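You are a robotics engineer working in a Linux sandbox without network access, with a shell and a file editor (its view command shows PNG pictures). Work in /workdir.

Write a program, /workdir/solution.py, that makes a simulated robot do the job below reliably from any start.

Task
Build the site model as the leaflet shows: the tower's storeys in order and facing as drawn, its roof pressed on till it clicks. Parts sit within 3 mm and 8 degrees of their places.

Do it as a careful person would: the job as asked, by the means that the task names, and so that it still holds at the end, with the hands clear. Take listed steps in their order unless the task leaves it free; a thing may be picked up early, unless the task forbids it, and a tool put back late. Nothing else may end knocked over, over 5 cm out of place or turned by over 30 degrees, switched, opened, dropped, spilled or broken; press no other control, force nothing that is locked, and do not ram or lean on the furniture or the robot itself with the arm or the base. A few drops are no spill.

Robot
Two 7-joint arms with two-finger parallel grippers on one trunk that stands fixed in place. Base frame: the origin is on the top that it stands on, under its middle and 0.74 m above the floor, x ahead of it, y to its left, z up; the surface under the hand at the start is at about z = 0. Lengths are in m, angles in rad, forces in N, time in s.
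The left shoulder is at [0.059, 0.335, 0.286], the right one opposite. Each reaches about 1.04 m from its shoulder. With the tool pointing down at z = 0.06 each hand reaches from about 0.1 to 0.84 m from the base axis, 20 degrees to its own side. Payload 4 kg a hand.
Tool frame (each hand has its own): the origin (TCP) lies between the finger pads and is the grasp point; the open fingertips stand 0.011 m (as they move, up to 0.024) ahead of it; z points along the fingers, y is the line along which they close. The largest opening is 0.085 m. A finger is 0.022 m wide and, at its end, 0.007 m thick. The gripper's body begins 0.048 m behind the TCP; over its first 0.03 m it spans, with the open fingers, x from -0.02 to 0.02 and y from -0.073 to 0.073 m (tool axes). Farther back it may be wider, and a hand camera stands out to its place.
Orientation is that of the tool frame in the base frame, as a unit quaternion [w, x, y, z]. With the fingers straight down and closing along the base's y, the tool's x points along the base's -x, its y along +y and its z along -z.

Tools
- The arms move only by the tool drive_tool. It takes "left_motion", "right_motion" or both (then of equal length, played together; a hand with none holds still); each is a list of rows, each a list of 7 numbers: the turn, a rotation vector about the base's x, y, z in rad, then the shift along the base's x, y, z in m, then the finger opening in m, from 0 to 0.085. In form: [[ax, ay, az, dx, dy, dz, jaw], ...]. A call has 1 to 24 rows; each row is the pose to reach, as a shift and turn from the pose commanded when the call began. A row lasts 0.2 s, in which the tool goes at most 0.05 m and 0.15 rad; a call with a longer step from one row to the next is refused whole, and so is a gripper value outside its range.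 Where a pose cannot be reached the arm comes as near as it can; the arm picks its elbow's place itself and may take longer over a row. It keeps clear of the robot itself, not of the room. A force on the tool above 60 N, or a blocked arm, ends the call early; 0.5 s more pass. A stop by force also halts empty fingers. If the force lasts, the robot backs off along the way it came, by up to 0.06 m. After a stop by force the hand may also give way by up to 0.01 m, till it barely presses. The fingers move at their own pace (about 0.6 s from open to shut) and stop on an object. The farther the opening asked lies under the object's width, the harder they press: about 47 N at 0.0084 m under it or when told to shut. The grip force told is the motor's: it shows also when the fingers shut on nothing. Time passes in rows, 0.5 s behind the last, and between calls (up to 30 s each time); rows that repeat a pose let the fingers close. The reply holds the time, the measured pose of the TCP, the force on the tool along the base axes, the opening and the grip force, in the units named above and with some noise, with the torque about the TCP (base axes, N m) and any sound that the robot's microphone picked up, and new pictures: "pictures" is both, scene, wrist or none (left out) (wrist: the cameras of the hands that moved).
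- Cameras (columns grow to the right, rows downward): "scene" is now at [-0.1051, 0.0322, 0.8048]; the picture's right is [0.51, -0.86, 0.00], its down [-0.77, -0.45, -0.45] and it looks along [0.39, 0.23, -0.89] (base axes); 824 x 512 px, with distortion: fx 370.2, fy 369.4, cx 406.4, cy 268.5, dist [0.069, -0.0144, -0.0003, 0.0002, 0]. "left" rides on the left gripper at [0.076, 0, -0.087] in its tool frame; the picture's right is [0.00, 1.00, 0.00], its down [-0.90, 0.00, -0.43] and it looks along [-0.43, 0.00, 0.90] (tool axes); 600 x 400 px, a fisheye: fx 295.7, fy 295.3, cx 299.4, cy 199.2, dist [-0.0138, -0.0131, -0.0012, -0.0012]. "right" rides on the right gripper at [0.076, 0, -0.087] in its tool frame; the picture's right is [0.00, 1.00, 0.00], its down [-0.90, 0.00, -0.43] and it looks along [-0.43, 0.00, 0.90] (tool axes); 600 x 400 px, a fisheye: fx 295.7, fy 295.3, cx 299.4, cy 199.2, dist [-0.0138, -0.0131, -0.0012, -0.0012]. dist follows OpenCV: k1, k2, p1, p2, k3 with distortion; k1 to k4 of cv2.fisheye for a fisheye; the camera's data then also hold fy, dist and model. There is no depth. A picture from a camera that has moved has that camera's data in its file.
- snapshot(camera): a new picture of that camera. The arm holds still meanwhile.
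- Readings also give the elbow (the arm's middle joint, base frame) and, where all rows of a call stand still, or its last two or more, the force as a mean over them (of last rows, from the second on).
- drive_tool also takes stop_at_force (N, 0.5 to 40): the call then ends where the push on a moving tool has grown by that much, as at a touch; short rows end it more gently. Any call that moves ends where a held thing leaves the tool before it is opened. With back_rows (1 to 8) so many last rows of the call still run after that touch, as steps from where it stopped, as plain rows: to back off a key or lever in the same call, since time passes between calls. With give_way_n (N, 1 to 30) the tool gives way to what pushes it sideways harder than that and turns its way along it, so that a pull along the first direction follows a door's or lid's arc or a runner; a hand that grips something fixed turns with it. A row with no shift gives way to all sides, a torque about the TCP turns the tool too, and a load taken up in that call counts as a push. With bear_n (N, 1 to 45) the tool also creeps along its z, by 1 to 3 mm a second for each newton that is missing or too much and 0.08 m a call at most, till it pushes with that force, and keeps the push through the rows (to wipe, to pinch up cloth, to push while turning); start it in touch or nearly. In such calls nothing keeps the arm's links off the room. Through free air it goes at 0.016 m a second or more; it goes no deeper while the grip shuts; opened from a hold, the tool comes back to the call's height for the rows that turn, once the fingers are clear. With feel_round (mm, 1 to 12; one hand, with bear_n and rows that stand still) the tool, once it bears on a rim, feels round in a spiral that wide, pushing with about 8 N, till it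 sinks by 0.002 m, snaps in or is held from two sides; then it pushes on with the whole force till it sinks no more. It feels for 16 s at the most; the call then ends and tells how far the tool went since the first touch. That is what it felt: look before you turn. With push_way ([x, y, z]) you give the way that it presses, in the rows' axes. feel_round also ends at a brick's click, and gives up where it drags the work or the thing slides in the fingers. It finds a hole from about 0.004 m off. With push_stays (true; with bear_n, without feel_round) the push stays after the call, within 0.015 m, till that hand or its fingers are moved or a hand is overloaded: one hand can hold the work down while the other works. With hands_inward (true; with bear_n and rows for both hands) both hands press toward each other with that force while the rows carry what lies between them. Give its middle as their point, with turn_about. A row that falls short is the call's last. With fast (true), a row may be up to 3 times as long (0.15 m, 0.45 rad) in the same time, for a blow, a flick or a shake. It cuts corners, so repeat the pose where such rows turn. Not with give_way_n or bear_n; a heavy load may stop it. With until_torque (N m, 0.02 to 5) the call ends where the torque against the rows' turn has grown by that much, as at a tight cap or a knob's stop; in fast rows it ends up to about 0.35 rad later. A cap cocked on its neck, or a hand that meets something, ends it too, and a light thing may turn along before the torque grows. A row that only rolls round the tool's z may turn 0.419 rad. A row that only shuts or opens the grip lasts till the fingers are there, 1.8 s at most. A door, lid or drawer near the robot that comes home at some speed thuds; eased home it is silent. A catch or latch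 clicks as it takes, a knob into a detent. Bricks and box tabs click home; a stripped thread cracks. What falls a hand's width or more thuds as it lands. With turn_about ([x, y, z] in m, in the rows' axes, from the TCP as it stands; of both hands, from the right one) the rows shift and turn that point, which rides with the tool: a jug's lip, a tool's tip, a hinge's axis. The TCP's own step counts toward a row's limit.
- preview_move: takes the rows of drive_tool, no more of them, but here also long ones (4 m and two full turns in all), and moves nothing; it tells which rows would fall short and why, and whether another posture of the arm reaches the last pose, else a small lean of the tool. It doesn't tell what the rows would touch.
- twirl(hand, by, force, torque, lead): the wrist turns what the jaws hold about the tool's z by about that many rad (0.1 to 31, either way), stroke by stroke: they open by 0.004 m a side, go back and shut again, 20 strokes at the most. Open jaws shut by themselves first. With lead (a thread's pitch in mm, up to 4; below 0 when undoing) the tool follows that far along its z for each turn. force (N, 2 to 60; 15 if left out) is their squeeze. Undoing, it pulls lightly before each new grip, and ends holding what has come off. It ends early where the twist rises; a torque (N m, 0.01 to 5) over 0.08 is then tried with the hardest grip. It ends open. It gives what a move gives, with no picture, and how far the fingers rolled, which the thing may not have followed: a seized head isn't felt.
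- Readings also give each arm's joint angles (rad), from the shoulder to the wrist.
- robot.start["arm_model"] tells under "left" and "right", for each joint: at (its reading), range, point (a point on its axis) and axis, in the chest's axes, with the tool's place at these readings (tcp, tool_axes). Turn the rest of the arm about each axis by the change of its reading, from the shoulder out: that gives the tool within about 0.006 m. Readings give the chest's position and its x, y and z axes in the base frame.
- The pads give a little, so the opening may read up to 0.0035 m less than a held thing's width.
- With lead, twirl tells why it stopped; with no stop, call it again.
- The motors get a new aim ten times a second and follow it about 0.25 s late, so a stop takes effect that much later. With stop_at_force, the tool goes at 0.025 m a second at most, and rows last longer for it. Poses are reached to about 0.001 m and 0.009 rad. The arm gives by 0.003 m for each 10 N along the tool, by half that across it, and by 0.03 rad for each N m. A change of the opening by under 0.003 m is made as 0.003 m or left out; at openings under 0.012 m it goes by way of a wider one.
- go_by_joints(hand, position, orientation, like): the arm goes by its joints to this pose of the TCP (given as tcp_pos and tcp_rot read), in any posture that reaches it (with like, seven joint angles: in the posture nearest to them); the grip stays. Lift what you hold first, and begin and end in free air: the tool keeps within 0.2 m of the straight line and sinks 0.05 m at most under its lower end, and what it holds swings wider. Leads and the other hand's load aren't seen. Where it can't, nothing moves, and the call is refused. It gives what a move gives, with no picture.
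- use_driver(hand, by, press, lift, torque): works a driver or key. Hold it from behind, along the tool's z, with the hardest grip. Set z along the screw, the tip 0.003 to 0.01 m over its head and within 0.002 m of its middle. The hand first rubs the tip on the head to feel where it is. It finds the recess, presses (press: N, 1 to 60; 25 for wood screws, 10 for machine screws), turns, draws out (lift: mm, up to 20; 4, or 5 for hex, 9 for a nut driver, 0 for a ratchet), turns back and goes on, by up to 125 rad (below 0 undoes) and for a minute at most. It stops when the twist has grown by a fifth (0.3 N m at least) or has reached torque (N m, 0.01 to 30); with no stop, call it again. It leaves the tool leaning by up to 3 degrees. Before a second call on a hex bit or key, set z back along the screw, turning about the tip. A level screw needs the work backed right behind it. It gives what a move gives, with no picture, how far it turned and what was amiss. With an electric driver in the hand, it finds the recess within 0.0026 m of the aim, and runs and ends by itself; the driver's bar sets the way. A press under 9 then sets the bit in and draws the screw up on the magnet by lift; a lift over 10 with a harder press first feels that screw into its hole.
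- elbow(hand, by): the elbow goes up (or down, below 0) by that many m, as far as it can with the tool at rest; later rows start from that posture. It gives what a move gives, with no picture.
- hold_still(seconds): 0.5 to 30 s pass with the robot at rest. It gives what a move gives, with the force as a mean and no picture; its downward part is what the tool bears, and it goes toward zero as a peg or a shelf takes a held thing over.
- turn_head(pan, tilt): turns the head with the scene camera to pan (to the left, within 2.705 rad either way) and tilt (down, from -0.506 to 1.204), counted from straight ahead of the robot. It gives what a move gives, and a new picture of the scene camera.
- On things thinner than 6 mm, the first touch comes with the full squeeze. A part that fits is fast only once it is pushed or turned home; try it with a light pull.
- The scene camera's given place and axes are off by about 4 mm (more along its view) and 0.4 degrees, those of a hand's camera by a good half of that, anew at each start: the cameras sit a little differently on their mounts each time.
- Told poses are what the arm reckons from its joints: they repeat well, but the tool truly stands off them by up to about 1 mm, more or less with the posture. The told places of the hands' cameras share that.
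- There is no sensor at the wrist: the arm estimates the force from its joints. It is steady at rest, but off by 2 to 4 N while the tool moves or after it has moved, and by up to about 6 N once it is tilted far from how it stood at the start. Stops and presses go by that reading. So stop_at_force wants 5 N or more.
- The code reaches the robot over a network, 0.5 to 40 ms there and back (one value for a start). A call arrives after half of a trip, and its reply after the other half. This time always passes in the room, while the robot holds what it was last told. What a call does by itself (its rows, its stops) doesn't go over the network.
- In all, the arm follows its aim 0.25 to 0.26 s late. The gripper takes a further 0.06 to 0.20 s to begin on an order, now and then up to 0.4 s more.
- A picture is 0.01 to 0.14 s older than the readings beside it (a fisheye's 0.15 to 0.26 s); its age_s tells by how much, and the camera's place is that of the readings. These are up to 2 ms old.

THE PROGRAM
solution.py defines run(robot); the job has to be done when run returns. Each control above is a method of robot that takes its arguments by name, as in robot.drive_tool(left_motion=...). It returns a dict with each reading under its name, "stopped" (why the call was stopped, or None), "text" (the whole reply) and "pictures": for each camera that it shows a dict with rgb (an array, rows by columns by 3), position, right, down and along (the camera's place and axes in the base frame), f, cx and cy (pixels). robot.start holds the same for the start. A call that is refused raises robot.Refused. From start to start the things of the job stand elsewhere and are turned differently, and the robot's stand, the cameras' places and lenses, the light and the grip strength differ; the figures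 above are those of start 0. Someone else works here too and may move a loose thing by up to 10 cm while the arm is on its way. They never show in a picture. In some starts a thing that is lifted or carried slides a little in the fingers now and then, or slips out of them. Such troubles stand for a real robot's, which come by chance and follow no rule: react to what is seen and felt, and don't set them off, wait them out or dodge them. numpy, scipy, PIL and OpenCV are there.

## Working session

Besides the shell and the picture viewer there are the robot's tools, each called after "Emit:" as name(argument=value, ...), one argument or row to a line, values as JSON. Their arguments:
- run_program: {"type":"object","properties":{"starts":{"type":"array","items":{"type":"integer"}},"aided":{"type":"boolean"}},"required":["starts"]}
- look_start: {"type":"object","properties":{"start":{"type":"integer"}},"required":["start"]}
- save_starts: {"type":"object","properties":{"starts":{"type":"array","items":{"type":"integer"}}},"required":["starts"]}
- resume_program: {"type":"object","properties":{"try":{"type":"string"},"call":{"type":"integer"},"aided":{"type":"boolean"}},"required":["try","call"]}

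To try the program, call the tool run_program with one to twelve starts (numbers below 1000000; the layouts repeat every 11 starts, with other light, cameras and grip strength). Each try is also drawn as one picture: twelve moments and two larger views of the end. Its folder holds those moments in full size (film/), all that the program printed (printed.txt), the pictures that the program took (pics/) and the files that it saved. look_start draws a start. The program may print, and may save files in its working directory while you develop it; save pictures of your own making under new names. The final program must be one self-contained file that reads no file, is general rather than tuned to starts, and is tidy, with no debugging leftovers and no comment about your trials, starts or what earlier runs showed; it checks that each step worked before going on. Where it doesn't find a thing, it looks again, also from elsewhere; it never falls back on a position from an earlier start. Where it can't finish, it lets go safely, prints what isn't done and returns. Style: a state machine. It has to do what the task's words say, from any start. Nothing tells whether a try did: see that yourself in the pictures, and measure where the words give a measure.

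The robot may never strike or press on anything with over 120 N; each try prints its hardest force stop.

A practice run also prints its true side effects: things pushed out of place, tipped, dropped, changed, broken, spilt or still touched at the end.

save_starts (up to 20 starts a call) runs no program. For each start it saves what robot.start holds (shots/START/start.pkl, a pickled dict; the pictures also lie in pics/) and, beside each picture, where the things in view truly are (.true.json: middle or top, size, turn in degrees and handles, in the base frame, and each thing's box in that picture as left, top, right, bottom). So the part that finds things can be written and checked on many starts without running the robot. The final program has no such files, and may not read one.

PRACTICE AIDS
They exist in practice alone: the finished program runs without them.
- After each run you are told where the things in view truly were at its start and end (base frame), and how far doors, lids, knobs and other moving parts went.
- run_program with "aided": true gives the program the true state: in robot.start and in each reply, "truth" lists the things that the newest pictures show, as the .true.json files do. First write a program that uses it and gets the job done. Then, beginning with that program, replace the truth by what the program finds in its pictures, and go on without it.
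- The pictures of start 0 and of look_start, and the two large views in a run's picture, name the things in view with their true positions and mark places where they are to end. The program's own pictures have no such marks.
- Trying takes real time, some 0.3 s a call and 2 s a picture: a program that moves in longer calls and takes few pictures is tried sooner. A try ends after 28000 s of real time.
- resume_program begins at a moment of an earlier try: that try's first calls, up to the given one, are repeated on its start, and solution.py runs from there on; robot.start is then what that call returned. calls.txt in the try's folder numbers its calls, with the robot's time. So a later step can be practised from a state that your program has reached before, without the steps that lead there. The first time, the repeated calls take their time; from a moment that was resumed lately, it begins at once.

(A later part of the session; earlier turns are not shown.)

```bash
cd /workdir && cat src/k_site.py src/h_plan.py src/f_parts.py
```

```text
# ------------------------------------------------------------------ what is known

class Thing:
    """One part. Its estimate is told in the tool frame while an arm holds it; place is set once it is built in."""

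    def __init__(self, kind, estimate):
        self.kind, self.estimate = kind, estimate
        self.holder = self.place = None
        self.regrips, self.examined = 0, False


class Site:
    """The bench and the parts on it, as far as the pictures have shown them."""

    def __init__(self, chains):
        self.kinds, self.steps, self.plate_shape = make_kinds(), leaflet_steps(), plate_shape()
        self.posts = [(chain.pedestal()[:1].shape(), np.eye(4)) for chain in chains]
        self.bench, self.things = None, []

    def pose_of(self, thing):
        if thing.place:
            return self.bench.plate.pose @ thing.place.pose
        return thing.holder.tool @ thing.estimate.pose if thing.holder else thing.estimate.pose

    def middle_of(self, thing):
        return carry(self.pose_of(thing), thing.kind.shape.middle)

    def bodies(self, without=None):
        """All that may hide something else from a camera."""
        plate = [] if without is self.bench else [(self.plate_shape, self.bench.plate.pose)]
        return plate + [(thing.kind.shape, self.pose_of(thing)) for thing in self.things if thing is not without]

    def open_places(self):
        """The places that are still empty, step by step."""
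        filled = [thing.place for thing in self.things]
        return list(filter(None, ([place for place in step if place not in filled] for step in self.steps)))

    def loose(self, name=None):
        return [thing for thing in self.things
                if not thing.place and not thing.holder and (name is None or thing.kind is self.kinds[name])]

    def lacking(self, name):
        """Of how many parts of a kind the whereabouts are not known."""
        wanted = sum(place.kind == name for step in self.steps for place in step)
        return wanted - sum(thing.kind is self.kinds[name] for thing in self.things)

    def sight_plate(self, view, doubt=spread((2, 2, 0.8), (0.2, 0.2, 1))):
        """The plate as this view shows it, or None. It is loose, so it is sought anew if it has moved."""
        others, known = self.bodies(self.bench), self.bench.plate
        estimate = fit([view], self.plate_shape, Estimate(known.pose, doubt), others)
        if estimate.match < 0.55:
            found = find_plate([view], self.plate_shape, others)
            if found:
                again = fit([view], self.plate_shape, Estimate(levelled(found.pose, known.pose[2, 3]), doubt), others)
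                estimate = max(estimate, again, key=lambda each: each.support)
        if estimate.match < 0.45 or estimate.support < 25:
            return None
        self.bench.plate = Estimate(levelled(estimate.pose, known.pose[2, 3]), known.cov)
        return estimate

    def nearest(self, views, point, count=3):
        """The few views that show a point best."""
        around = point + box((-0.015, 0.015), (-0.015, 0.015), (0,))
        worth = [(view.read(view.free(), view.project(around)) * ~view.blocked(around, self.posts)).mean() ** 2
                 / np.linalg.norm(view.eye - point) for view in views]
        return [views[k] for k in np.argsort(worth)[::-1][:count] if worth[k] >= 0.4 * max(worth)]

    def hunt(self, views):
        """Look in the views for all parts whose whereabouts are not known; the white ones last."""
        for name in sorted(self.kinds, key=lambda name: self.kinds[name].colour == 'white'):
            if self.lacking(name):
                fits = sorted(self._candidates(name, views), key=lambda estimate: -estimate.match - estimate.colour)
                self.things += [Thing(self.kinds[name], estimate) for estimate in fits[:self.lacking(name)]]

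    def _candidates(self, name, views):
        """Fits of a kind at the patches of its colour; a white part gives itself away by terrace or windows."""
        kind, bench = self.kinds[name], self.bench
        x, y, z = bench.board[:3, 3]
        white, fits = kind.colour == 'white', []
        taken = [self.middle_of(thing) for thing in self.things if white or thing.kind is kind]
        for colour, size in ([('lime', 0.02), ('dark', 0.03)] if white else [(kind.colour, 0.03)]):
            tried = 0
            for spot in spots(views, colour, (x - 0.48, x + 0.3), (y - 0.56, y + 0.56), z + 0.015, size):
                if tried >= 8 or sum(estimate.match > 0.66 for estimate in fits) >= self.lacking(name):
                    break
                if (not bench.open_ground(spot) or (colour == 'lime' and bench.off_plate(spot) < 5 * MM)
                        or any(np.linalg.norm((spot - middle)[:2]) < (0.032 if white else 0.022) for middle in taken)):
                    continue
                tried += 1
                estimate = find_part(self.nearest(views, spot), kind, spot, bench, self.bodies())
                if estimate:
                    middle = carry(estimate.pose, kind.shape.middle)
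                    if all(np.linalg.norm(middle - other) > 0.02 for other in taken):
                        fits.append(estimate)
                        taken.append(middle)
        return fits

    def sight(self, thing, views, guesses=()):
        """Bring a loose thing's pose up to date from views, or forget the thing. Tells whether it was there."""
        kind, known = thing.kind, thing.estimate
        estimate = find_part(views, kind, self.middle_of(thing), self.bench, self.bodies(thing),
                             [known.loosened(spread(1, 2)), *guesses])
        if estimate is None:
            self.things.remove(thing)
            return False
        twins = estimate.pose @ kind.twins
        estimate.pose = twins[np.argmin(np.linalg.norm((twins - known.pose)[:, :3, :3], axis=(1, 2)))]
        thing.estimate = estimate
        return True

    def confirm(self, thing, view):
        """Sharpen a loose thing's pose on a view from close by. Tells whether it lies as it was thought to."""
        estimate = fit([view], thing.kind.shape, thing.estimate.loosened(spread(0.7, 1)), self.bodies(thing))
        if estimate.match > 0.36:
            thing.estimate = estimate
        return thing.estimate is estimate

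    def shows(self, view, thing):
        """Whether a view has a good look at the spot where a thing is thought to be."""
        points = carry(self.pose_of(thing), thing.kind.shape.skin_at[::8])
        visible = view.read(view.free(), view.project(points)) * ~view.blocked(points, self.bodies(thing) + self.posts)
        return visible.mean() > 0.8 and np.linalg.norm(view.eye - self.middle_of(thing)) < 0.3

    def review(self, view, without=None):
        """Check the loose things that a view shows well, and look for those that are gone."""
        for thing in self.loose():
            if thing is not without and self.shows(view, thing):
                still = fit([view], thing.kind.shape, Estimate(thing.estimate.pose, spread(2, 2)), self.bodies(thing))
                if still.match < 0.45:
                    self.sight(thing, [view])
        self.hunt([view])

    def sight_held(self, thing, view):
        """The held thing as a view shows it. It counts as having slid in the fingers only if that fits much better."""
        tool, shape = thing.holder.tool, thing.kind.shape
        gripped = thing.estimate.moved(tool)
        estimate = fit([view], shape, gripped.loosened(spread((0, 0, 0.8), 0)))
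        if estimate.match < 0.8:
            pad = Z * (fingertip(thing.holder.opening) - 10 * MM)
            cov = Estimate(np.eye(4), spread((2.5, 1, 2.5), (1, 5, 1))).moved(tool).cov
            swings = [tool @ frame(pad, turn(Y * angle * DEG)) @ frame(-pad) @ thing.estimate.pose
                      for angle in (0, -10, 10, -22, 22)]
            slid = max((fit([view], shape, Estimate(shifted(pose, -Z * drop * MM), cov))
                        for pose in swings for drop in (0, 4, 9)), key=lambda each: each.match * each.support)
            if slid.match > estimate.match + 0.12 and slid.support > estimate.support:
                estimate = slid
                thing.estimate = slid.loosened(spread(0.3, 0.3)).moved(inverse(tool))
        return estimate

    def in_place(self, thing, view):
        """Whether a view shows a built-in thing sitting at its place."""
        goal = (self.sight_plate(view) or self.bench.plate).pose @ thing.place.pose
        estimate = fit([view], thing.kind.shape, Estimate(goal, spread(1.2, 1.5)), self.bodies(thing))
        off = difference(estimate.pose, goal)
        off[2] -= np.clip(off[2], 0, thing.place.proud)
        return (estimate.match > 0.5 and estimate.support > 8
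                and np.linalg.norm(off[:3]) < 2.5 * MM and np.linalg.norm(off[3:]) < 5 * DEG)

    def unbuild(self, thing, view):
        """A thing is not at its place after all: it is caught on the way there, or lies somewhere else."""
        pose, entry = self.pose_of(thing), thing.place.entry
        thing.estimate, thing.place = Estimate(pose, spread(2, 4)), None
        self.sight(thing, [view], [Estimate(shifted(pose, Z * height), spread(2, 3))
                                   for height in np.arange(4 * MM, entry + 4 * MM, 4 * MM)])
        self.hunt([view])


# ------------------------------------------------------------------ choosing a grip

STEEPEST = 62 * DEG
FINGER_GAP, RELEASE_GAP, SQUEEZE = 6.5 * MM, 3.5 * MM, 7 * MM
HOVER, STRADDLE = 0.05, 0.013


def opened(width, gap):
    return min(WIDEST, width + 2 * gap)


def holding_costs(room, poses, grips, widths, gap, rise=HOVER):
    """What it costs to hold a part at each pose by each grip, to open the fingers there by the gap and to rise."""
    tools = poses[:, None] @ grips
    costs = np.full(tools.shape[:2], np.inf)
    usable = (-tools[..., 2, 2] > np.cos(STEEPEST)) & (np.abs(tools[..., 2, 1]) < 0.55)
    for width in np.unique(widths):
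        chosen = usable & (widths == width)
        if not chosen.any():
            continue
        low, shut = tools[chosen], hand_blocks(width)
        hand = shut[:1] + shut[2:3] + hand_blocks(opened(width, gap))
        slack, room_left = room.check(low, hand, 1.5 * MM)[1:]
        for height in np.linspace(rise, 0, int(rise / 0.055) + 2)[:-1]:
            live = room_left > 1.5 * MM
            if live.any():
                above = room.check(shifted(low[live], Z * height), hand, 1.5 * MM)
                slack[live], room_left[live] = np.minimum((slack[live], room_left[live]), above[1:])
        cost = (np.arccos(np.clip(-low[:, 2, 2], -1, 1)) ** 2 + 1.5 * ramp(slack, 0.2, 0)
                + 3 * ramp(room_left, 4 * MM, 1.5 * MM) + 1.2 * ramp(room_left, 15 * MM, 3 * MM))
        for pose in room.shunned:
            cost += 4 * ((np.linalg.norm((low - pose)[:, :3, :3], axis=(1, 2)) < 0.5)
                         & (np.linalg.norm((low - pose)[:, :3, 3], axis=1) < 0.03))
        costs[chosen] = np.where(room_left > 1.5 * MM, cost, np.inf)
    return costs


def grip_costs(room, kind, pose, gap, rise=HOVER, here=None):
    """For each grip: its cost at the best of the pose's twins, and which twin that is."""
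    twins = pose @ kind.twins
    costs = holding_costs(room, twins, *kind.grips[:2], gap, rise)
    usable = np.isfinite(costs)
    if here is not None and usable.any():
        costs[usable] += 0.15 * np.abs(room.chain.solve((twins[:, None] @ kind.grips[0])[usable])[0] - here).max(1)
    return costs.min(0), kind.twins[costs.argmin(0)]


def stage_costs(room, kind, stages, other_end, gap):
    """For each stage and grip: the cost of holding the part there, added to the grip's cost at its other end."""
    costs = np.full((len(stages), len(other_end)), np.inf)
    ways = np.c_[kind.grips[0][:, :3, 1:3].reshape(-1, 6).round(2), kind.grips[1]]
    bins = np.unique(ways, axis=0, return_inverse=True)[1].ravel()
    order = np.lexsort((other_end, bins))
    rank = np.arange(len(order)) - np.searchsorted(bins[order], bins[order])
    rows = order[(rank < 6) & np.isfinite(other_end[order])]
    if len(rows):
        costs[:, rows] = holding_costs(room, stages, kind.grips[0][rows], kind.grips[1][rows], gap) + other_end[rows]
    return costs


def view_costs(kind):
    """How badly each grip lets the hand's camera see the part's foot."""
    grips = kind.grips[0]
    slant = np.arccos(unit(carry(grips, CAMERA) - kind.shape.middle)[:, 2])
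    if kind.least_view:
        return np.where(slant > kind.least_view, ramp(slant, kind.least_view + 0.2, kind.least_view), np.inf)
    return 1.5 * ramp(slant, 60 * DEG, 90 * DEG)


# ------------------------------------------------------------------ kinds of parts and the leaflet

class Kind:
    """What is known of one kind of part; measures in mm, origin in the middle of its underside.

    sides: for each way to pinch it (bearing of the line of closing in degrees, width, half length, low, high).
    turns: in how many turns about its upright it looks the same. rests: what may point up once it has toppled.
    least_view: from how far off its upright (degrees) the camera sees its foot. steady: whether it can stand aslant.
    """

    def __init__(self, colour, shape, blocks, sides, turns, rests, least_view=0, steady=True):
        self.colour, self.shape, self.blocks, self.sides = colour, shape, blocks, sides
        self.twins = frame(axes=turn(np.arange(turns)[:, None] * Z * 2 * np.pi / turns))
        self.rests = [Rotation.align_vectors([Z], [up])[0].as_matrix() for up in [Z, *rests]]
        self.least_view, self.steady = least_view * DEG, steady

    def lying(self, axes, x, y, floor):
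        """The pose (or poses) in which the part, turned so, has its middle over x, y and rests on the floor."""
        middle = axes @ self.shape.middle
        lowest = (axes[..., 2, :] @ self.shape.corners.T).min(-1)
        return frame(np.stack(np.broadcast_arrays(x - middle[..., 0], y - middle[..., 1], floor - lowest), -1), axes)

    @cached_property
    def grips(self):
        """All sound ways to hold the part: tool poses in its frame, widths, and costs."""
        found = []
        for bearing, width, half, low, high in self.sides:
            face = box(np.linspace(-half, half, 2 * int(half / 2) + 1), (0,), np.linspace(low, high, 9)) * MM
            spots = box(np.linspace(-1, 1, 5) * max(0.7 * half, 7), (0,), np.linspace(low + 4, high + 2, 6))[:, None] * MM
            pitches = turn(np.arange(0, 360, 7.5)[:, None] * DEG * Y)
            axes = np.concatenate([pitches, pitches @ turn(Z * np.pi)])
            spots = np.where(axes[:, 2:, 2] > 0.1, spots * (1, 1, -1) + (low + high) * MM * Z, spots)
            tools = frame(spots - axes[:, :, 2] * (fingertip(width * MM) - 10 * MM), axes).reshape(-1, 4, 4)
            on_pad = (carry(inverse(tools), face) - Z * fingertip(width * MM)) / MM
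            touch = (np.abs(on_pad[..., 0]) < 9.5) & (on_pad[..., 2] < -1.5) & (on_pad[..., 2] > -34)
            if half:
                firmness = touch.mean(1) * 2 * half * (high - low) / 260
            else:
                firmness = touch.mean(1) * (high - low) / 9
            middle = touch @ face / np.maximum(touch.sum(1), 1)[:, None]
            cost = 3 * np.maximum(0, 1 - firmness) + np.abs(middle[:, 0]) / (25 * MM)
            tools = frame(axes=turn(Z * (bearing - 90) * DEG)) @ tools
            keep = (firmness > 0.45) | (touch.mean(1) > 0.4)
            keep[keep] = clearance(hand_blocks(width * MM)[4:], tools[keep], self.blocks) > 2 * MM
            found.append((tools[keep], np.full(keep.sum(), width * MM), cost[keep]))
        return [np.concatenate(column) for column in zip(*found)]


def make_kinds():
    def storey(colour, width=42, hole=-11.05, terrace=True):
        return Kind(colour, storey_shape(colour, width, hole, terrace),
                    Blocks.of((-29, 29), (-width / 2, width / 2), (0, 22)),
                    [(90, width, 28, 1, 21), (0, 58, width / 2 - 1, 1, 21)], 1 if terrace else 2, [X, -X, Y, -Y, -Z])

    return {
        'hall': Kind('yellow', hall_shape(),
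                     Blocks.of((-29, 29), (-18, 18), (0, 23)) + Blocks.of((-29, 29), (-14, 14), (9, 37), 8),
                     [(90, 36, 28, 1, 22), (0, 58, 14, 1, 26)], 2, [X, Y, (0, 14, -18)]),
        'dome': Kind('purple', dome_shape(),
                     Blocks.of((-25, 25), (-25, 25), (-9, 41), 25) + Blocks.of((-19, 19), (-19, 19), (0, 20)),
                     [(90, 50, 0, 1, 20)], 12, [X, (1, 0, -1), -Z]),
        'bridge': Kind('pink', bridge_shape(), Blocks.of((-35, 35), (-9, 9), (0, 17)),
                       [(90, 18, 24, 1, 15), (0, 70, 8, 0, 9)], 2, [Y, -Z]),
        'tree': Kind('green', tree_shape(), Blocks.of((-12, 12), (-12, 12), (-2, 48), 11),
                     [(90, 24, 0, 24, 35)], 24, [X, (1, 0, 0.37)], least_view=48, steady=False),
        'orange storey': storey('orange', 58, 0, False), 'white storey': storey('white'),
        'teal storey': storey('teal'), 'blue storey': storey('blue'),
        'roof': Kind('red', roof_shape(),
                     Blocks.of((-17, 17), (-15, 15), (0, 15)) + Blocks.of((-2, 2), (-2, 2), (15, 34)),
                     [(90, 30, 16, 1, 14), (0, 34, 14, 1, 14)], 2, [X, Y, (19, 0, -16), (0, 19, -14)])}


class Place:
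    """Where a part belongs on the plate, and how far above that (entry, mm) it first meets its seat.

    Below the height inside, it has surely passed the rim. The roof stays proud of its place till it is pressed.
    """

    FLOOR = 1.0

    def __init__(self, kind, at, z, bearing, entry, hole=0.0):
        axes = turn(Z * bearing * DEG)
        self.kind, self.entry, self.inside = kind, entry * MM, max(entry - 5, 0.6 * entry) * MM
        self.proud = 2 * MM * (kind == 'roof')
        self.pose = frame((np.r_[at, z + self.FLOOR] - axes @ X * hole) * MM, axes)


def leaflet_steps():
    """The leaflet's steps in order; the places within one step may be filled in any order."""
    tower = [('orange storey', 90, 0), ('white storey', -90, -11.05), ('teal storey', 90, -11.05),
             ('white storey', -90, -11.05), ('blue storey', 90, -11.05), ('roof', 90, 0)]
    return ([[Place('hall', HALL_SEAT, 0, 90, SEAT_TOP)], [Place('dome', DOME_RING, 0, 0, SEAT_TOP)],
             [Place('bridge', np.mean(ABUTMENTS, 0), ABUTMENT_TOP, 90, PEG_TOP - ABUTMENT_TOP)],
             [Place('tree', at, 0, 0, SOCKET_TOP) for at in SOCKETS]]
            + [[Place(kind, CORE, 22 * level, bearing, CORE_TOP - 22 * level, hole)]
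               for level, (kind, bearing, hole) in enumerate(tower)])


def plate_blocks():
    """The plate with all that is fixed on it, in its own frame."""
    def stud(at, half_x, half_y, top):
        return Blocks.of((at[0] - half_x, at[0] + half_x), (at[1] - half_y, at[1] + half_y), (-5, top))

    blocks = (Blocks.of((-80, 80), (-120, 120), (-PLATE_SIZE[2], 0)) + stud(CORE, 7, 9, CORE_TOP)
              + stud(HALL_SEAT, 21.5, 32.5, SEAT_TOP) + stud(DOME_RING, 28, 28, SEAT_TOP))
    for at in SOCKETS:
        blocks += stud(at, 7, 7, SOCKET_TOP)
    for at in ABUTMENTS:
        blocks += stud(at, 9, 6, ABUTMENT_TOP) + stud(at, 2.5, 2.5, PEG_TOP)
    return blocks
```

```bash
cd /workdir && cat src/g_arm.py src/j_drive.py src/z_debug.py
```

```text
# ------------------------------------------------------------------ the arm

class Chain:
    """The joints of one arm. All postures planned here keep the third joint at zero, elbow up."""

    LOW = np.array([-2.6, -0.7, -0.1, 0.35, -2.2, 0.15, -2.85])
    HIGH = np.array([2.6, 1.6, 0.1, 2.46, 2.2, 1.95, 2.85])

    def __init__(self, model, chest):
        axes, points = np.array(model['axis'], float), np.array(model['point']) + chest
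        tool = frame(np.array(model['tcp']) + chest, Rotation.from_matrix(np.array(model['tool_axes']).T).as_matrix())
        for joint in reversed(range(7)):
            undo = self._about(points[joint], unit(axes[joint]) * -model['at'][joint])
            points[joint:], axes[joint:], tool = carry(undo, points[joint:]), axes[joint:] @ undo[:3, :3].T, undo @ tool
        self.points, self.axes, self.tool = points, unit(axes), tool
        self.foot = points[0] * (1, 1, 0)

    @staticmethod
    def _about(point, vector):
        axes = turn(vector)
        return frame(point - axes @ point, axes)

    def forward(self, angles):
        """Tool poses, and the places of shoulder, elbow and wrist, for rows of joint angles."""
        pose, places = np.eye(4), []
        for joint, (point, axis) in enumerate(zip(self.points, self.axes)):
            pose = pose @ self._about(point, angles[:, joint, None] * axis)
            if joint % 2:
                places.append(carry(pose, point))
        return pose @ self.tool, places

    def solve(self, tools):
        """Joint angles for tool poses, and how far (rad) they stay within the joints' ranges."""
        shoulder, elbow, wrist = self.points[[1, 3, 5]]
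        upper, fore = elbow[2] - shoulder[2], wrist[2] - elbow[2]
        goal = carry(tools @ inverse(self.tool), wrist) - (*self.foot[:2], shoulder[2])
        out, aside = np.hypot(goal[:, 0], goal[:, 1]) + 1e-9, wrist[1] - self.foot[1]
        swing = np.arctan2(goal[:, 1], goal[:, 0]) - np.arcsin(np.clip(aside / out, -1, 1))
        bend = np.arccos(np.clip((out ** 2 + goal[:, 2] ** 2 - upper ** 2 - fore ** 2) / (2 * upper * fore), -1, 1))
        lean = np.arctan2(out, goal[:, 2]) - np.arctan2(fore * np.sin(bend), upper + fore * np.cos(bend))
        forearm = turn(swing[:, None] * Z) @ turn((lean + bend)[:, None] * Y)
        rest = np.swapaxes(forearm, 1, 2) @ tools[:, :3, :3] @ self.tool[:3, :3].T
        angles = np.c_[swing, lean, 0 * lean, bend, np.arctan2(rest[:, 1, 2], rest[:, 0, 2]),
                       np.arccos(np.clip(rest[:, 2, 2], -1, 1)), np.arctan2(rest[:, 2, 1], -rest[:, 2, 0])]
        angles[:, ::2] *= np.sign(self.axes[::2, 2])
        return angles, np.delete(np.minimum(angles - self.LOW, self.HIGH - angles), 2, 1).min(1)

    def links(self, angles):
        """Upper arm, forearm and wrist as blocks: first all upper arms, then all forearms, then all wrists."""
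        shoulder, elbow, wrist = self.forward(angles)[1]
        return Blocks.rod(shoulder, elbow, 0.055) + Blocks.rod(elbow, wrist, 0.055) + Blocks.rod(wrist, wrist, 0.068)

    def pedestal(self):
        shoulder = self.foot + Z * self.points[1, 2]
        return Blocks.rod(self.foot - 0.1 * Z, shoulder, 0.055) + Blocks.rod(shoulder, shoulder, 0.085)


def head_blocks():
    """The mast that bears the head."""
    return (Blocks.rod(-0.1 * Z, 0.035 * Z, 0.06) + Blocks.of((-115, 78), (-36, 36), (82, 118), 10)
            + Blocks.rod(0.1 * Z, np.array([-0.13, 0, 0.85]), 0.032))


class Room:
    """What one arm has to keep clear of: small things that it works among, and large ones that it only passes.

    The large ones are known less well, so the gaps to them count half. Shunned are tool poses that gave trouble.
    """

    def __init__(self, chain, small, large, shunned):
        self.chain, self.small, self.large, self.shunned = chain, small + chain.pedestal(), large, shunned

    def around(self, angles, tools, hand, least):
        """The room around arm and hand in each posture; it is not worked out in full where it is under least."""
        room = self.chain.links(angles).gaps(self.large, 0.04).reshape(3, -1).min(0) / 2
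        for blocks, obstacles, share in ((hand[:2], self.small, 1), (hand, self.large, 0.5), (hand[2:], self.small, 1)):
            live = room > least
            room[live] = np.minimum(room[live], share * clearance(blocks, tools[live], obstacles, 0.02 / share))
        return room

    def check(self, tools, hand, least=0.0):
        """For each tool pose: joint angles, their slack within the ranges, and the room around arm and hand."""
        angles, slack = self.chain.solve(tools)
        room, live = np.full(len(tools), -1.0), slack > 0
        if live.any():
            room[live] = self.around(angles[live], tools[live], hand, least)
        return angles, slack, room

    def route(self, now, start, goal, hand, headroom):
        """Legs of tool poses from start to goal that keep over the headroom except at the ends; or None."""
        ends = np.array([start, goal])
        angles = self.chain.solve(ends)[0]
        angles[0, 6] += 2 * np.pi * np.round((now[6] - angles[0, 6]) / (2 * np.pi))
        end_room, end_low = self.around(angles, ends, hand, -1), lowest(hand, ends)

        def passable(postures):
            tools = self.chain.forward(postures)[0]
            away = tools[:, None, :3, 3] - ends[:, :3, 3]
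            level = np.minimum(headroom, (end_low + 2 * np.linalg.norm(away[..., :2], axis=2)).min(1) - 3 * MM)
            needed = np.minimum(margin, (end_room + 0.15 * np.linalg.norm(away, axis=2)).min(1) - 1.5 * MM)
            return (lowest(hand, tools) > level).all() and (self.around(postures, tools, hand, needed) > needed).all()

        def joined(a, b):
            return passable(sweep(a, b, 0.12)) and passable(sweep(a, b, 0.02))

        for margin in (0.018, 0.012, 0.007):
            way = connect(*angles, self.waypoints(angles, ends), joined)
            if way:
                legs = [self.chain.forward(sweep(a, b, 0.03)[1:])[0] for a, b in zip(way, way[1:])]
                legs[-1][-1] = goal
                return legs
        return None

    def waypoints(self, angles, ends):
        """Postures to try between two ends: first straight above them, then scattered more and more."""
        random, count = np.random.default_rng(0), 150
        levels = ends[:, 2, 3].min() + np.arange(0.02, 0.2, 0.02)
        above = [shifted(end, Z * (level - end[2, 3])) for level in levels for end in ends if level > end[2, 3]]
        share = np.clip(random.uniform(-0.6, 1.6, (count, 1)), 0, 1)
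        between = self.chain.forward(angles[0] + share * (angles[1] - angles[0]))[0]
        scatter = random.normal((0, 0, 0.8, 0, 0, 0), 1, (count, 6)) * np.linspace(0.02, 0.1, count)[:, None]
        scattered = frame(between[:, :3, 3] + scatter[:, :3], turn(3 * scatter[:, 3:]) @ between[:, :3, :3])
        postures, slack = self.chain.solve(np.concatenate([above, scattered]))
        return postures[slack > 0]


def connect(start, goal, waypoints, joined):
    """Grow a tree from each end until a waypoint joins both; give the way with its needless corners left out."""
    if joined(start, goal):
        return [start, goal]
    trees = [[start]], [[goal]]
    for point in waypoints:
        branches = [min(tree, key=lambda branch: np.linalg.norm(branch[-1] - point)) for tree in trees]
        reached = [joined(branch[-1], point) for branch in branches]
        if all(reached):
            corners, way = branches[0][1:] + [point] + branches[1][::-1], [start]
            while corners:
                k = next(k for k in reversed(range(len(corners))) if k == 0 or joined(way[-1], corners[k]))
                way, corners = way + [corners[k]], corners[k + 1:]
            return way
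        if any(reached):
            k = reached.index(True)
            trees[k].append(branches[k] + [point])
    return None


def sweep(start, goal, step):
    """Postures on the straight way between two, both included."""
    return np.linspace(start, goal, int(np.linalg.norm(goal - start) / step) + 2)


def line(start, goal, step=0.015):
    """Poses on the straight way from start to goal, both included."""
    change = difference(goal, start)
    share = np.linspace(0, 1, int(max(np.linalg.norm(change[:3]) / step, np.linalg.norm(change[3:]) / 0.06)) + 2)[:, None]
    return frame(start[:3, 3] + share * change[:3], turn(share * change[3:]) @ start[:3, :3])


# ------------------------------------------------------------------ driving an arm

class Trouble(Exception):
    """A step did not go as planned."""


class Slipped(Trouble):
    """The part has left the fingers."""


class Arm:
    """One arm with its hand and camera. Moves are given as poses of the tool in the base frame.

    The joints move in small steps, so the tool stands a little off its aim, differently after each call.
    Rows are therefore counted from base, the mean of what the last short moves have shown.
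    """

    def __init__(self, robot, name):
        self.robot, self.name, self.reading = robot, name, robot.start
        self.chain = Chain(robot.start['arm_model'][name], np.array(robot.start['chest position']))
        self.jaw = min(self.opening, WIDEST)
        self.mount, self.calibrated = np.eye(4), False
        self.held, self.shunned, self.snapped = None, [], False
        self.base, self.samples = self.tool, 1

    def read(self, what):
        return self.reading[f'{self.name}_{what}']

    @property
    def tool(self):
        return frame(self.read('tcp_pos'), Rotation.from_quat(np.roll(self.read('tcp_rot'), -1)).as_matrix())

    @property
    def angles(self):
        return np.array(self.read('joint angles'))

    @property
    def opening(self):
        return self.read('opening')

    def holds(self, width):
        return -4 * MM < self.opening - width < 3 * MM and self.read('grip_force') > 5

    def off(self, pose):
        return np.linalg.norm((pose - self.tool)[:3, 3])

    def view(self, picture):
        return View(picture, self.mount, (hand_shape(min(self.opening, WIDEST)), self.tool))

    def look(self):
        return self.view(self.robot.snapshot(camera=self.name)['pictures'][self.name])

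    def play(self, poses, **options):
        """One call of drive_tool through the poses. Tells why it stopped early, if it did."""
        rows = [[*map(float, np.roll(difference(pose, self.base), 3)), float(self.jaw)] for pose in poses]
        short = self.off(poses[-1]) < 0.03
        self.reading = self.robot.drive_tool(**{f'{self.name}_motion': rows}, **options)
        stopped = self.reading['stopped']
        self.samples = min(self.samples + 1, 4) if short and not stopped and self.off(poses[-1]) < 1.5 * MM else 1
        self.base = nudged(poses[-1], difference(self.tool, poses[-1]) / self.samples)
        self.snapped |= any(sound in str(self.reading.get('heard')) for sound in ('snap', 'click'))
        if stopped and 'left the tool' in stopped:
            raise Slipped('the part slipped out of the fingers')
        return stopped

    def rows(self, legs, step):
        """The legs of a way, cut into rows no longer than step, with a pause at each corner."""
        rows, last = [], self.tool
        for leg in legs:
            leg = np.concatenate([line(a, b, step / 4) for a, b in zip([last, *leg], leg)])
            count = len(rows)
            for pose, following in zip(leg, leg[1:]):
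                change = difference(following, last)
                if np.linalg.norm(change[:3]) > step or np.linalg.norm(change[3:]) > 0.14:
                    rows.append(pose)
                    last = pose
            last = leg[-1]
            rows += [last] * (1 + (len(rows) > count))
        return rows

    def follow(self, legs, step=0.04):
        """Move through free air along the legs, each a row of poses, and come to rest."""
        rows = self.rows(legs, step) + [legs[-1][-1]]
        while rows:
            batch = self.rows([rows[:1]], step)[:-1] + rows[:22]
            stopped = self.play(batch[:24])
            rows = rows[22 - max(0, len(batch) - 24):]
            miss = difference(batch[:24][-1], self.tool)
            if stopped or np.linalg.norm(miss[:3]) > 8 * MM or np.linalg.norm(miss[3:]) > 4 * DEG:
                raise Trouble(f'the {self.name} arm did not get through ({stopped or "it fell short"})')

    def go(self, goal, step=0.02):
        self.follow([goal[None]], step)

    def rise(self, height):
        """Straight up, as far as the arm can."""
        if height > 0:
            self.play(line(self.tool, shifted(self.tool, Z * height), 0.012))

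    def feel(self, goal, force, step=0.005):
        """Move straight to the goal, but stop at a touch and ease off. Tells whether it touched."""
        way = line(self.tool, goal, max(step, self.off(goal) / 21))[1:]
        if self.play(way[-24:], stop_at_force=force):
            return True
        pressing = self.off(goal) > 2 * MM
        if pressing:
            self.play([shifted(self.tool, np.clip((self.tool - goal)[:3, 3], -6 * MM, 6 * MM))] * 2)
        return pressing

    def raise_elbow(self):
        """The elbow wanders as the arm moves: bring it back up, where the plans have it."""
        planned = self.chain.solve(self.tool[None])[0][0]
        if abs(self.angles[2]) > 0.35 and planned[1] * np.sign(self.angles[1]) > 0.12:
            self.reading = self.robot.elbow(hand=self.name, by=0.3)
            self.base, self.samples = self.tool, 1

    def unwind(self):
        """Go up, and from there by the joints into a posture that lies well within their ranges."""
        self.rise(min(0.36 - self.tool[2, 3], 0.27))
        goal = frame(self.chain.foot + (0.3, 0, 0.45), turn(X * np.pi))
        self.reading = self.robot.go_by_joints(
            hand=self.name, position=goal[:3, 3].tolist(), like=self.chain.solve(goal[None])[0][0].tolist(),
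            orientation=np.roll(Rotation.from_matrix(goal[:3, :3]).as_quat(), 1).tolist())
        self.base, self.samples = self.tool, 1

    def set_jaw(self, opening):
        self.jaw = float(np.clip(opening, 0, WIDEST))
        self.play([self.base] * 2)


# ---- development only
import pickle as _pk, time as _tm, traceback as _tb
np.set_printoptions(precision=2, suppress=True, linewidth=200)
_LOG = []
_TXT = open('debug.txt', 'w')
def print(*a): _TXT.write(' '.join(map(str, a)) + '\n'); _TXT.flush(); a[0].startswith(('The model', 'Not done', 'Traceback')) and __import__('builtins').print(*a)
_B = [None]
def _dd(a, b): return difference(a, b) * np.r_[1e3, 1e3, 1e3, 57.3, 57.3, 57.3]
def _name(b, t): return next(n for n, k in b.site.kinds.items() if k is t.kind)
def _wrap_state(name):
    f = getattr(Builder, name)
    def g(self):
        _B[0] = self; self._state = name
        t = max(a.reading['time'] for a in self.crew.arms); c = _tm.process_time()
        r = f(self)
        m = self.move; o = ''
        if name == 'choose' and m and r == self.reach:
            o = '>>> %s %s cost %.1f w%d tilt %d %s at %s up %.2f' % (m.kind.colour, m.arm.name, m.cost, m.width * 1e3, np.arccos(-m.grip[2, 2]) / DEG * -np.sign(m.grip[2, 0]), 'direct' if m.place else 'STAGE %s' % m.goal[:3, 3], (self.site.middle_of(m.thing) * 1e3).round(), m.thing.estimate.pose[2, 2])
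        if name == 'survey':
            o = 'mount %s' % _dd(self.arm.mount, np.eye(4))
            for th in self.site.things:
                e = th.estimate; o += '\n    %s %s yaw %d tilt %d m%.2f c%.2f' % (th.kind.colour, (carry(e.pose, th.kind.shape.middle) * 1e3).round(), np.arctan2(e.pose[1, 0], e.pose[0, 0]) / DEG, np.arccos(min(1, e.pose[2, 2])) / DEG, e.match, e.colour)
        if name == 'reach' and m: o = 'm%.2f c%.2f' % (m.thing.estimate.match, getattr(m.thing.estimate, 'colour', 9))
        if name == 'grip': o = 'opening %.1f force %.0f' % (self.arm.opening * 1e3, self.arm.read('grip_force'))
        if self.arm and name in ('reach', 'carry_over'): o += ' q %s' % (self.arm.angles.round(1))
        if name == 'examine': o = ' '.join('%s %s up %.2f m%.2f' % (th.kind.colour, (self.site.middle_of(th) * 1e3).round(), th.estimate.pose[2, 2], th.estimate.match) for th in self.site.loose(self.site.open_places()[0][0].kind))
        if name in ('recover', 'search'): o = 'lacking %s' % [n for n in self.site.kinds if self.site.lacking(n)]
        if o or name not in ('align', 'insert', 'release', 'verify'): print('[%5.1f] %s (cpu %.1f) %s' % (t, name, _tm.process_time() - c, o))
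        return r
    g.__name__ = name
    setattr(Builder, name, g)
for _n in 'find_bench survey choose examine search reach grip carry_over set_down align insert release recover finish verify press press_home inspect put_aside give_up'.split():
    if hasattr(Builder, _n): _wrap_state(_n)
def _look2(self):
    r = self.robot.snapshot(camera=self.name); b = _B[0]; p = dict(r['pictures'][self.name]); s = b.site
    p['jpg'] = cv2.imencode('.png', p['rgb'])[1]; rgb = p.pop('rgb')
    m = b.move
    _LOG.append(dict(state=b._state, pic=p, truth=r.get('truth'), tool=self.tool, opening=self.opening, mount=self.mount, arm=self.name, time=self.reading['time'],
                     plate=s.bench.plate.pose if s.bench else None, board=s.bench.board if s.bench else None, feet=s.bench.feet if s.bench else None,
                     things=[(_name(b, t), s.pose_of(t), t.place is not None, t.holder is not None, m is not None and t is m.thing, t.estimate.cov) for t in s.things],
                     goal=m.goal if m and m.place else None))
    return self.view(r['pictures'][self.name])
Arm.look = _look2
_play = Arm.play
def _play2(self, poses, **o):
    try: return _play(self, poses, **o)
    finally:
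        t = self.reading['text']; extra = [l for l in t.split('\n') if not l.startswith(('left_', 'right_', 'time', 'chest', 'head', 'done', 'truth')) and 'joints allow' not in l and 'changed by as much as was asked' not in l]
        if extra: print('      ~', ' / '.join(extra)[:330])
Arm.play = _play2
_sh = Site.sight_held
def _sh2(self, thing, view):
    before = thing.estimate; e = _sh(self, thing, view)
    self._last = 'inhand %s m%.2f%s' % (_dd(inverse(thing.holder.tool) @ e.pose, before.pose), e.match, '' if before is thing.estimate else ' SLID')
    if before is not thing.estimate: print('    SLID', self._last)
    return e
Site.sight_held = _sh2
_ip = Site.in_place
def _ip2(self, thing, view):
    r = _ip(self, thing, view); goal = (self.sight_plate(view) or self.bench.plate).pose @ thing.place.pose
    e = fit([view], thing.kind.shape, Estimate(goal, spread(1.2, 1.5)), self.bodies(thing))
    print('    #%d in place %s: %s off %s m%.2f s%d' % (len(_LOG) - 1, thing.kind.colour, r, _dd(e.pose, goal), e.match, e.support)); return r
Site.in_place = _ip2
_cf = Site.confirm
def _cf2(self, thing, view):
    k = thing.estimate; shape = thing.kind.shape; e = rated([view], shape, fit([view], shape, k.loosened(spread(0.7, 1)), self.bodies(thing)))
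    r = _cf(self, thing, view); print('    #%d confirm %s %s m%.2f c%.2f' % (len(_LOG) - 1, r, _dd(e.pose, k.pose), e.match, e.colour)); return r
Site.confirm = _cf2
def _note(self, what, value):
    a = self.arm; o = ''; s = self.site
    if isinstance(value, View):
        _LOG[-1]['state'] = what
        if a.held:
            e = fit([value], a.held.kind.shape, a.held.estimate.loosened(spread(.7, 1)).moved(a.tool))
            p = fit([value], s.plate_shape, Estimate(s.bench.plate.pose, spread((2, 2, .8), (.2, .2, 1))), s.bodies(s.bench))
            o = 'seen %s m%.2f/%.2f' % (_dd(e.pose, p.pose @ self.move.goal), e.match, p.match)
    elif what == 'aligning': o = s._last
    else: o = str(value)
    print('    #%d %s: %s %s %s' % (len(_LOG) - 1, what, _dd(a.tool, self.seat), '' if what == 'aligning' else 'F %s' % a.read('contact_force'), o))
Builder.note = _note
_re = Arm.raise_elbow
def _re2(self):
    q, T, t = self.angles, self.tool, self.reading['time']; _re(self)
    if t != self.reading['time']: print('    elbow %s -> %s tool %s F %s' % (q[:3].round(1), self.angles[:3].round(1), _dd(self.tool, T).round(1), self.read('contact_force')), self.reading['stopped'] or '')
Arm.raise_elbow = _re2
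_uw = Arm.unwind
def _uw2(self): print('unwind', self.name, self.angles); _uw(self); print('unwound', self.angles)
Arm.unwind = _uw2
_SLIPS = 0.45
_rnd = np.random.default_rng(); _dropped = {}
_follow = Arm.follow
def _follow2(self, legs, step=0.04):
    b = _B[0]
    if self.held and b._state == 'carry_over' and _rnd.random() < _SLIPS and _dropped.get(len(b.site.open_places()), 0) < 1:
        _dropped[len(b.site.open_places())] = 1
        rows = self.rows(legs, step); rows = rows[:max(3, int(len(rows) * _rnd.uniform(0.05, 1)))]
        while len(rows) > 22: self.play(rows[:18]); rows = rows[18:]
        rows = self.rows([rows[:1]], step)[:-1] + rows; w = self.jaw
        r = [[*map(float, np.roll(difference(p, self.base), 3)), float(w if k < len(rows[:24]) - 3 else min(.085, w + 0.016))] for k, p in enumerate(rows[:24])]
        self.reading = self.robot.drive_tool(**{f'{self.name}_motion': r}); self.base = self.tool; self.samples = 1
        print('FORCED SLIP of %s at %s' % (self.held.kind.colour, (b.site.middle_of(self.held) * 1e3).round()))
        self.play([self.base] * 3); raise Slipped('forced')
    return _follow(self, legs, step)
Arm.follow = _follow2
_run = run
def run(robot):
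    try: _run(robot)
    except Exception: print(_tb.format_exc())
    finally: _pk.dump(_LOG, open('log.pkl', 'wb'))
```

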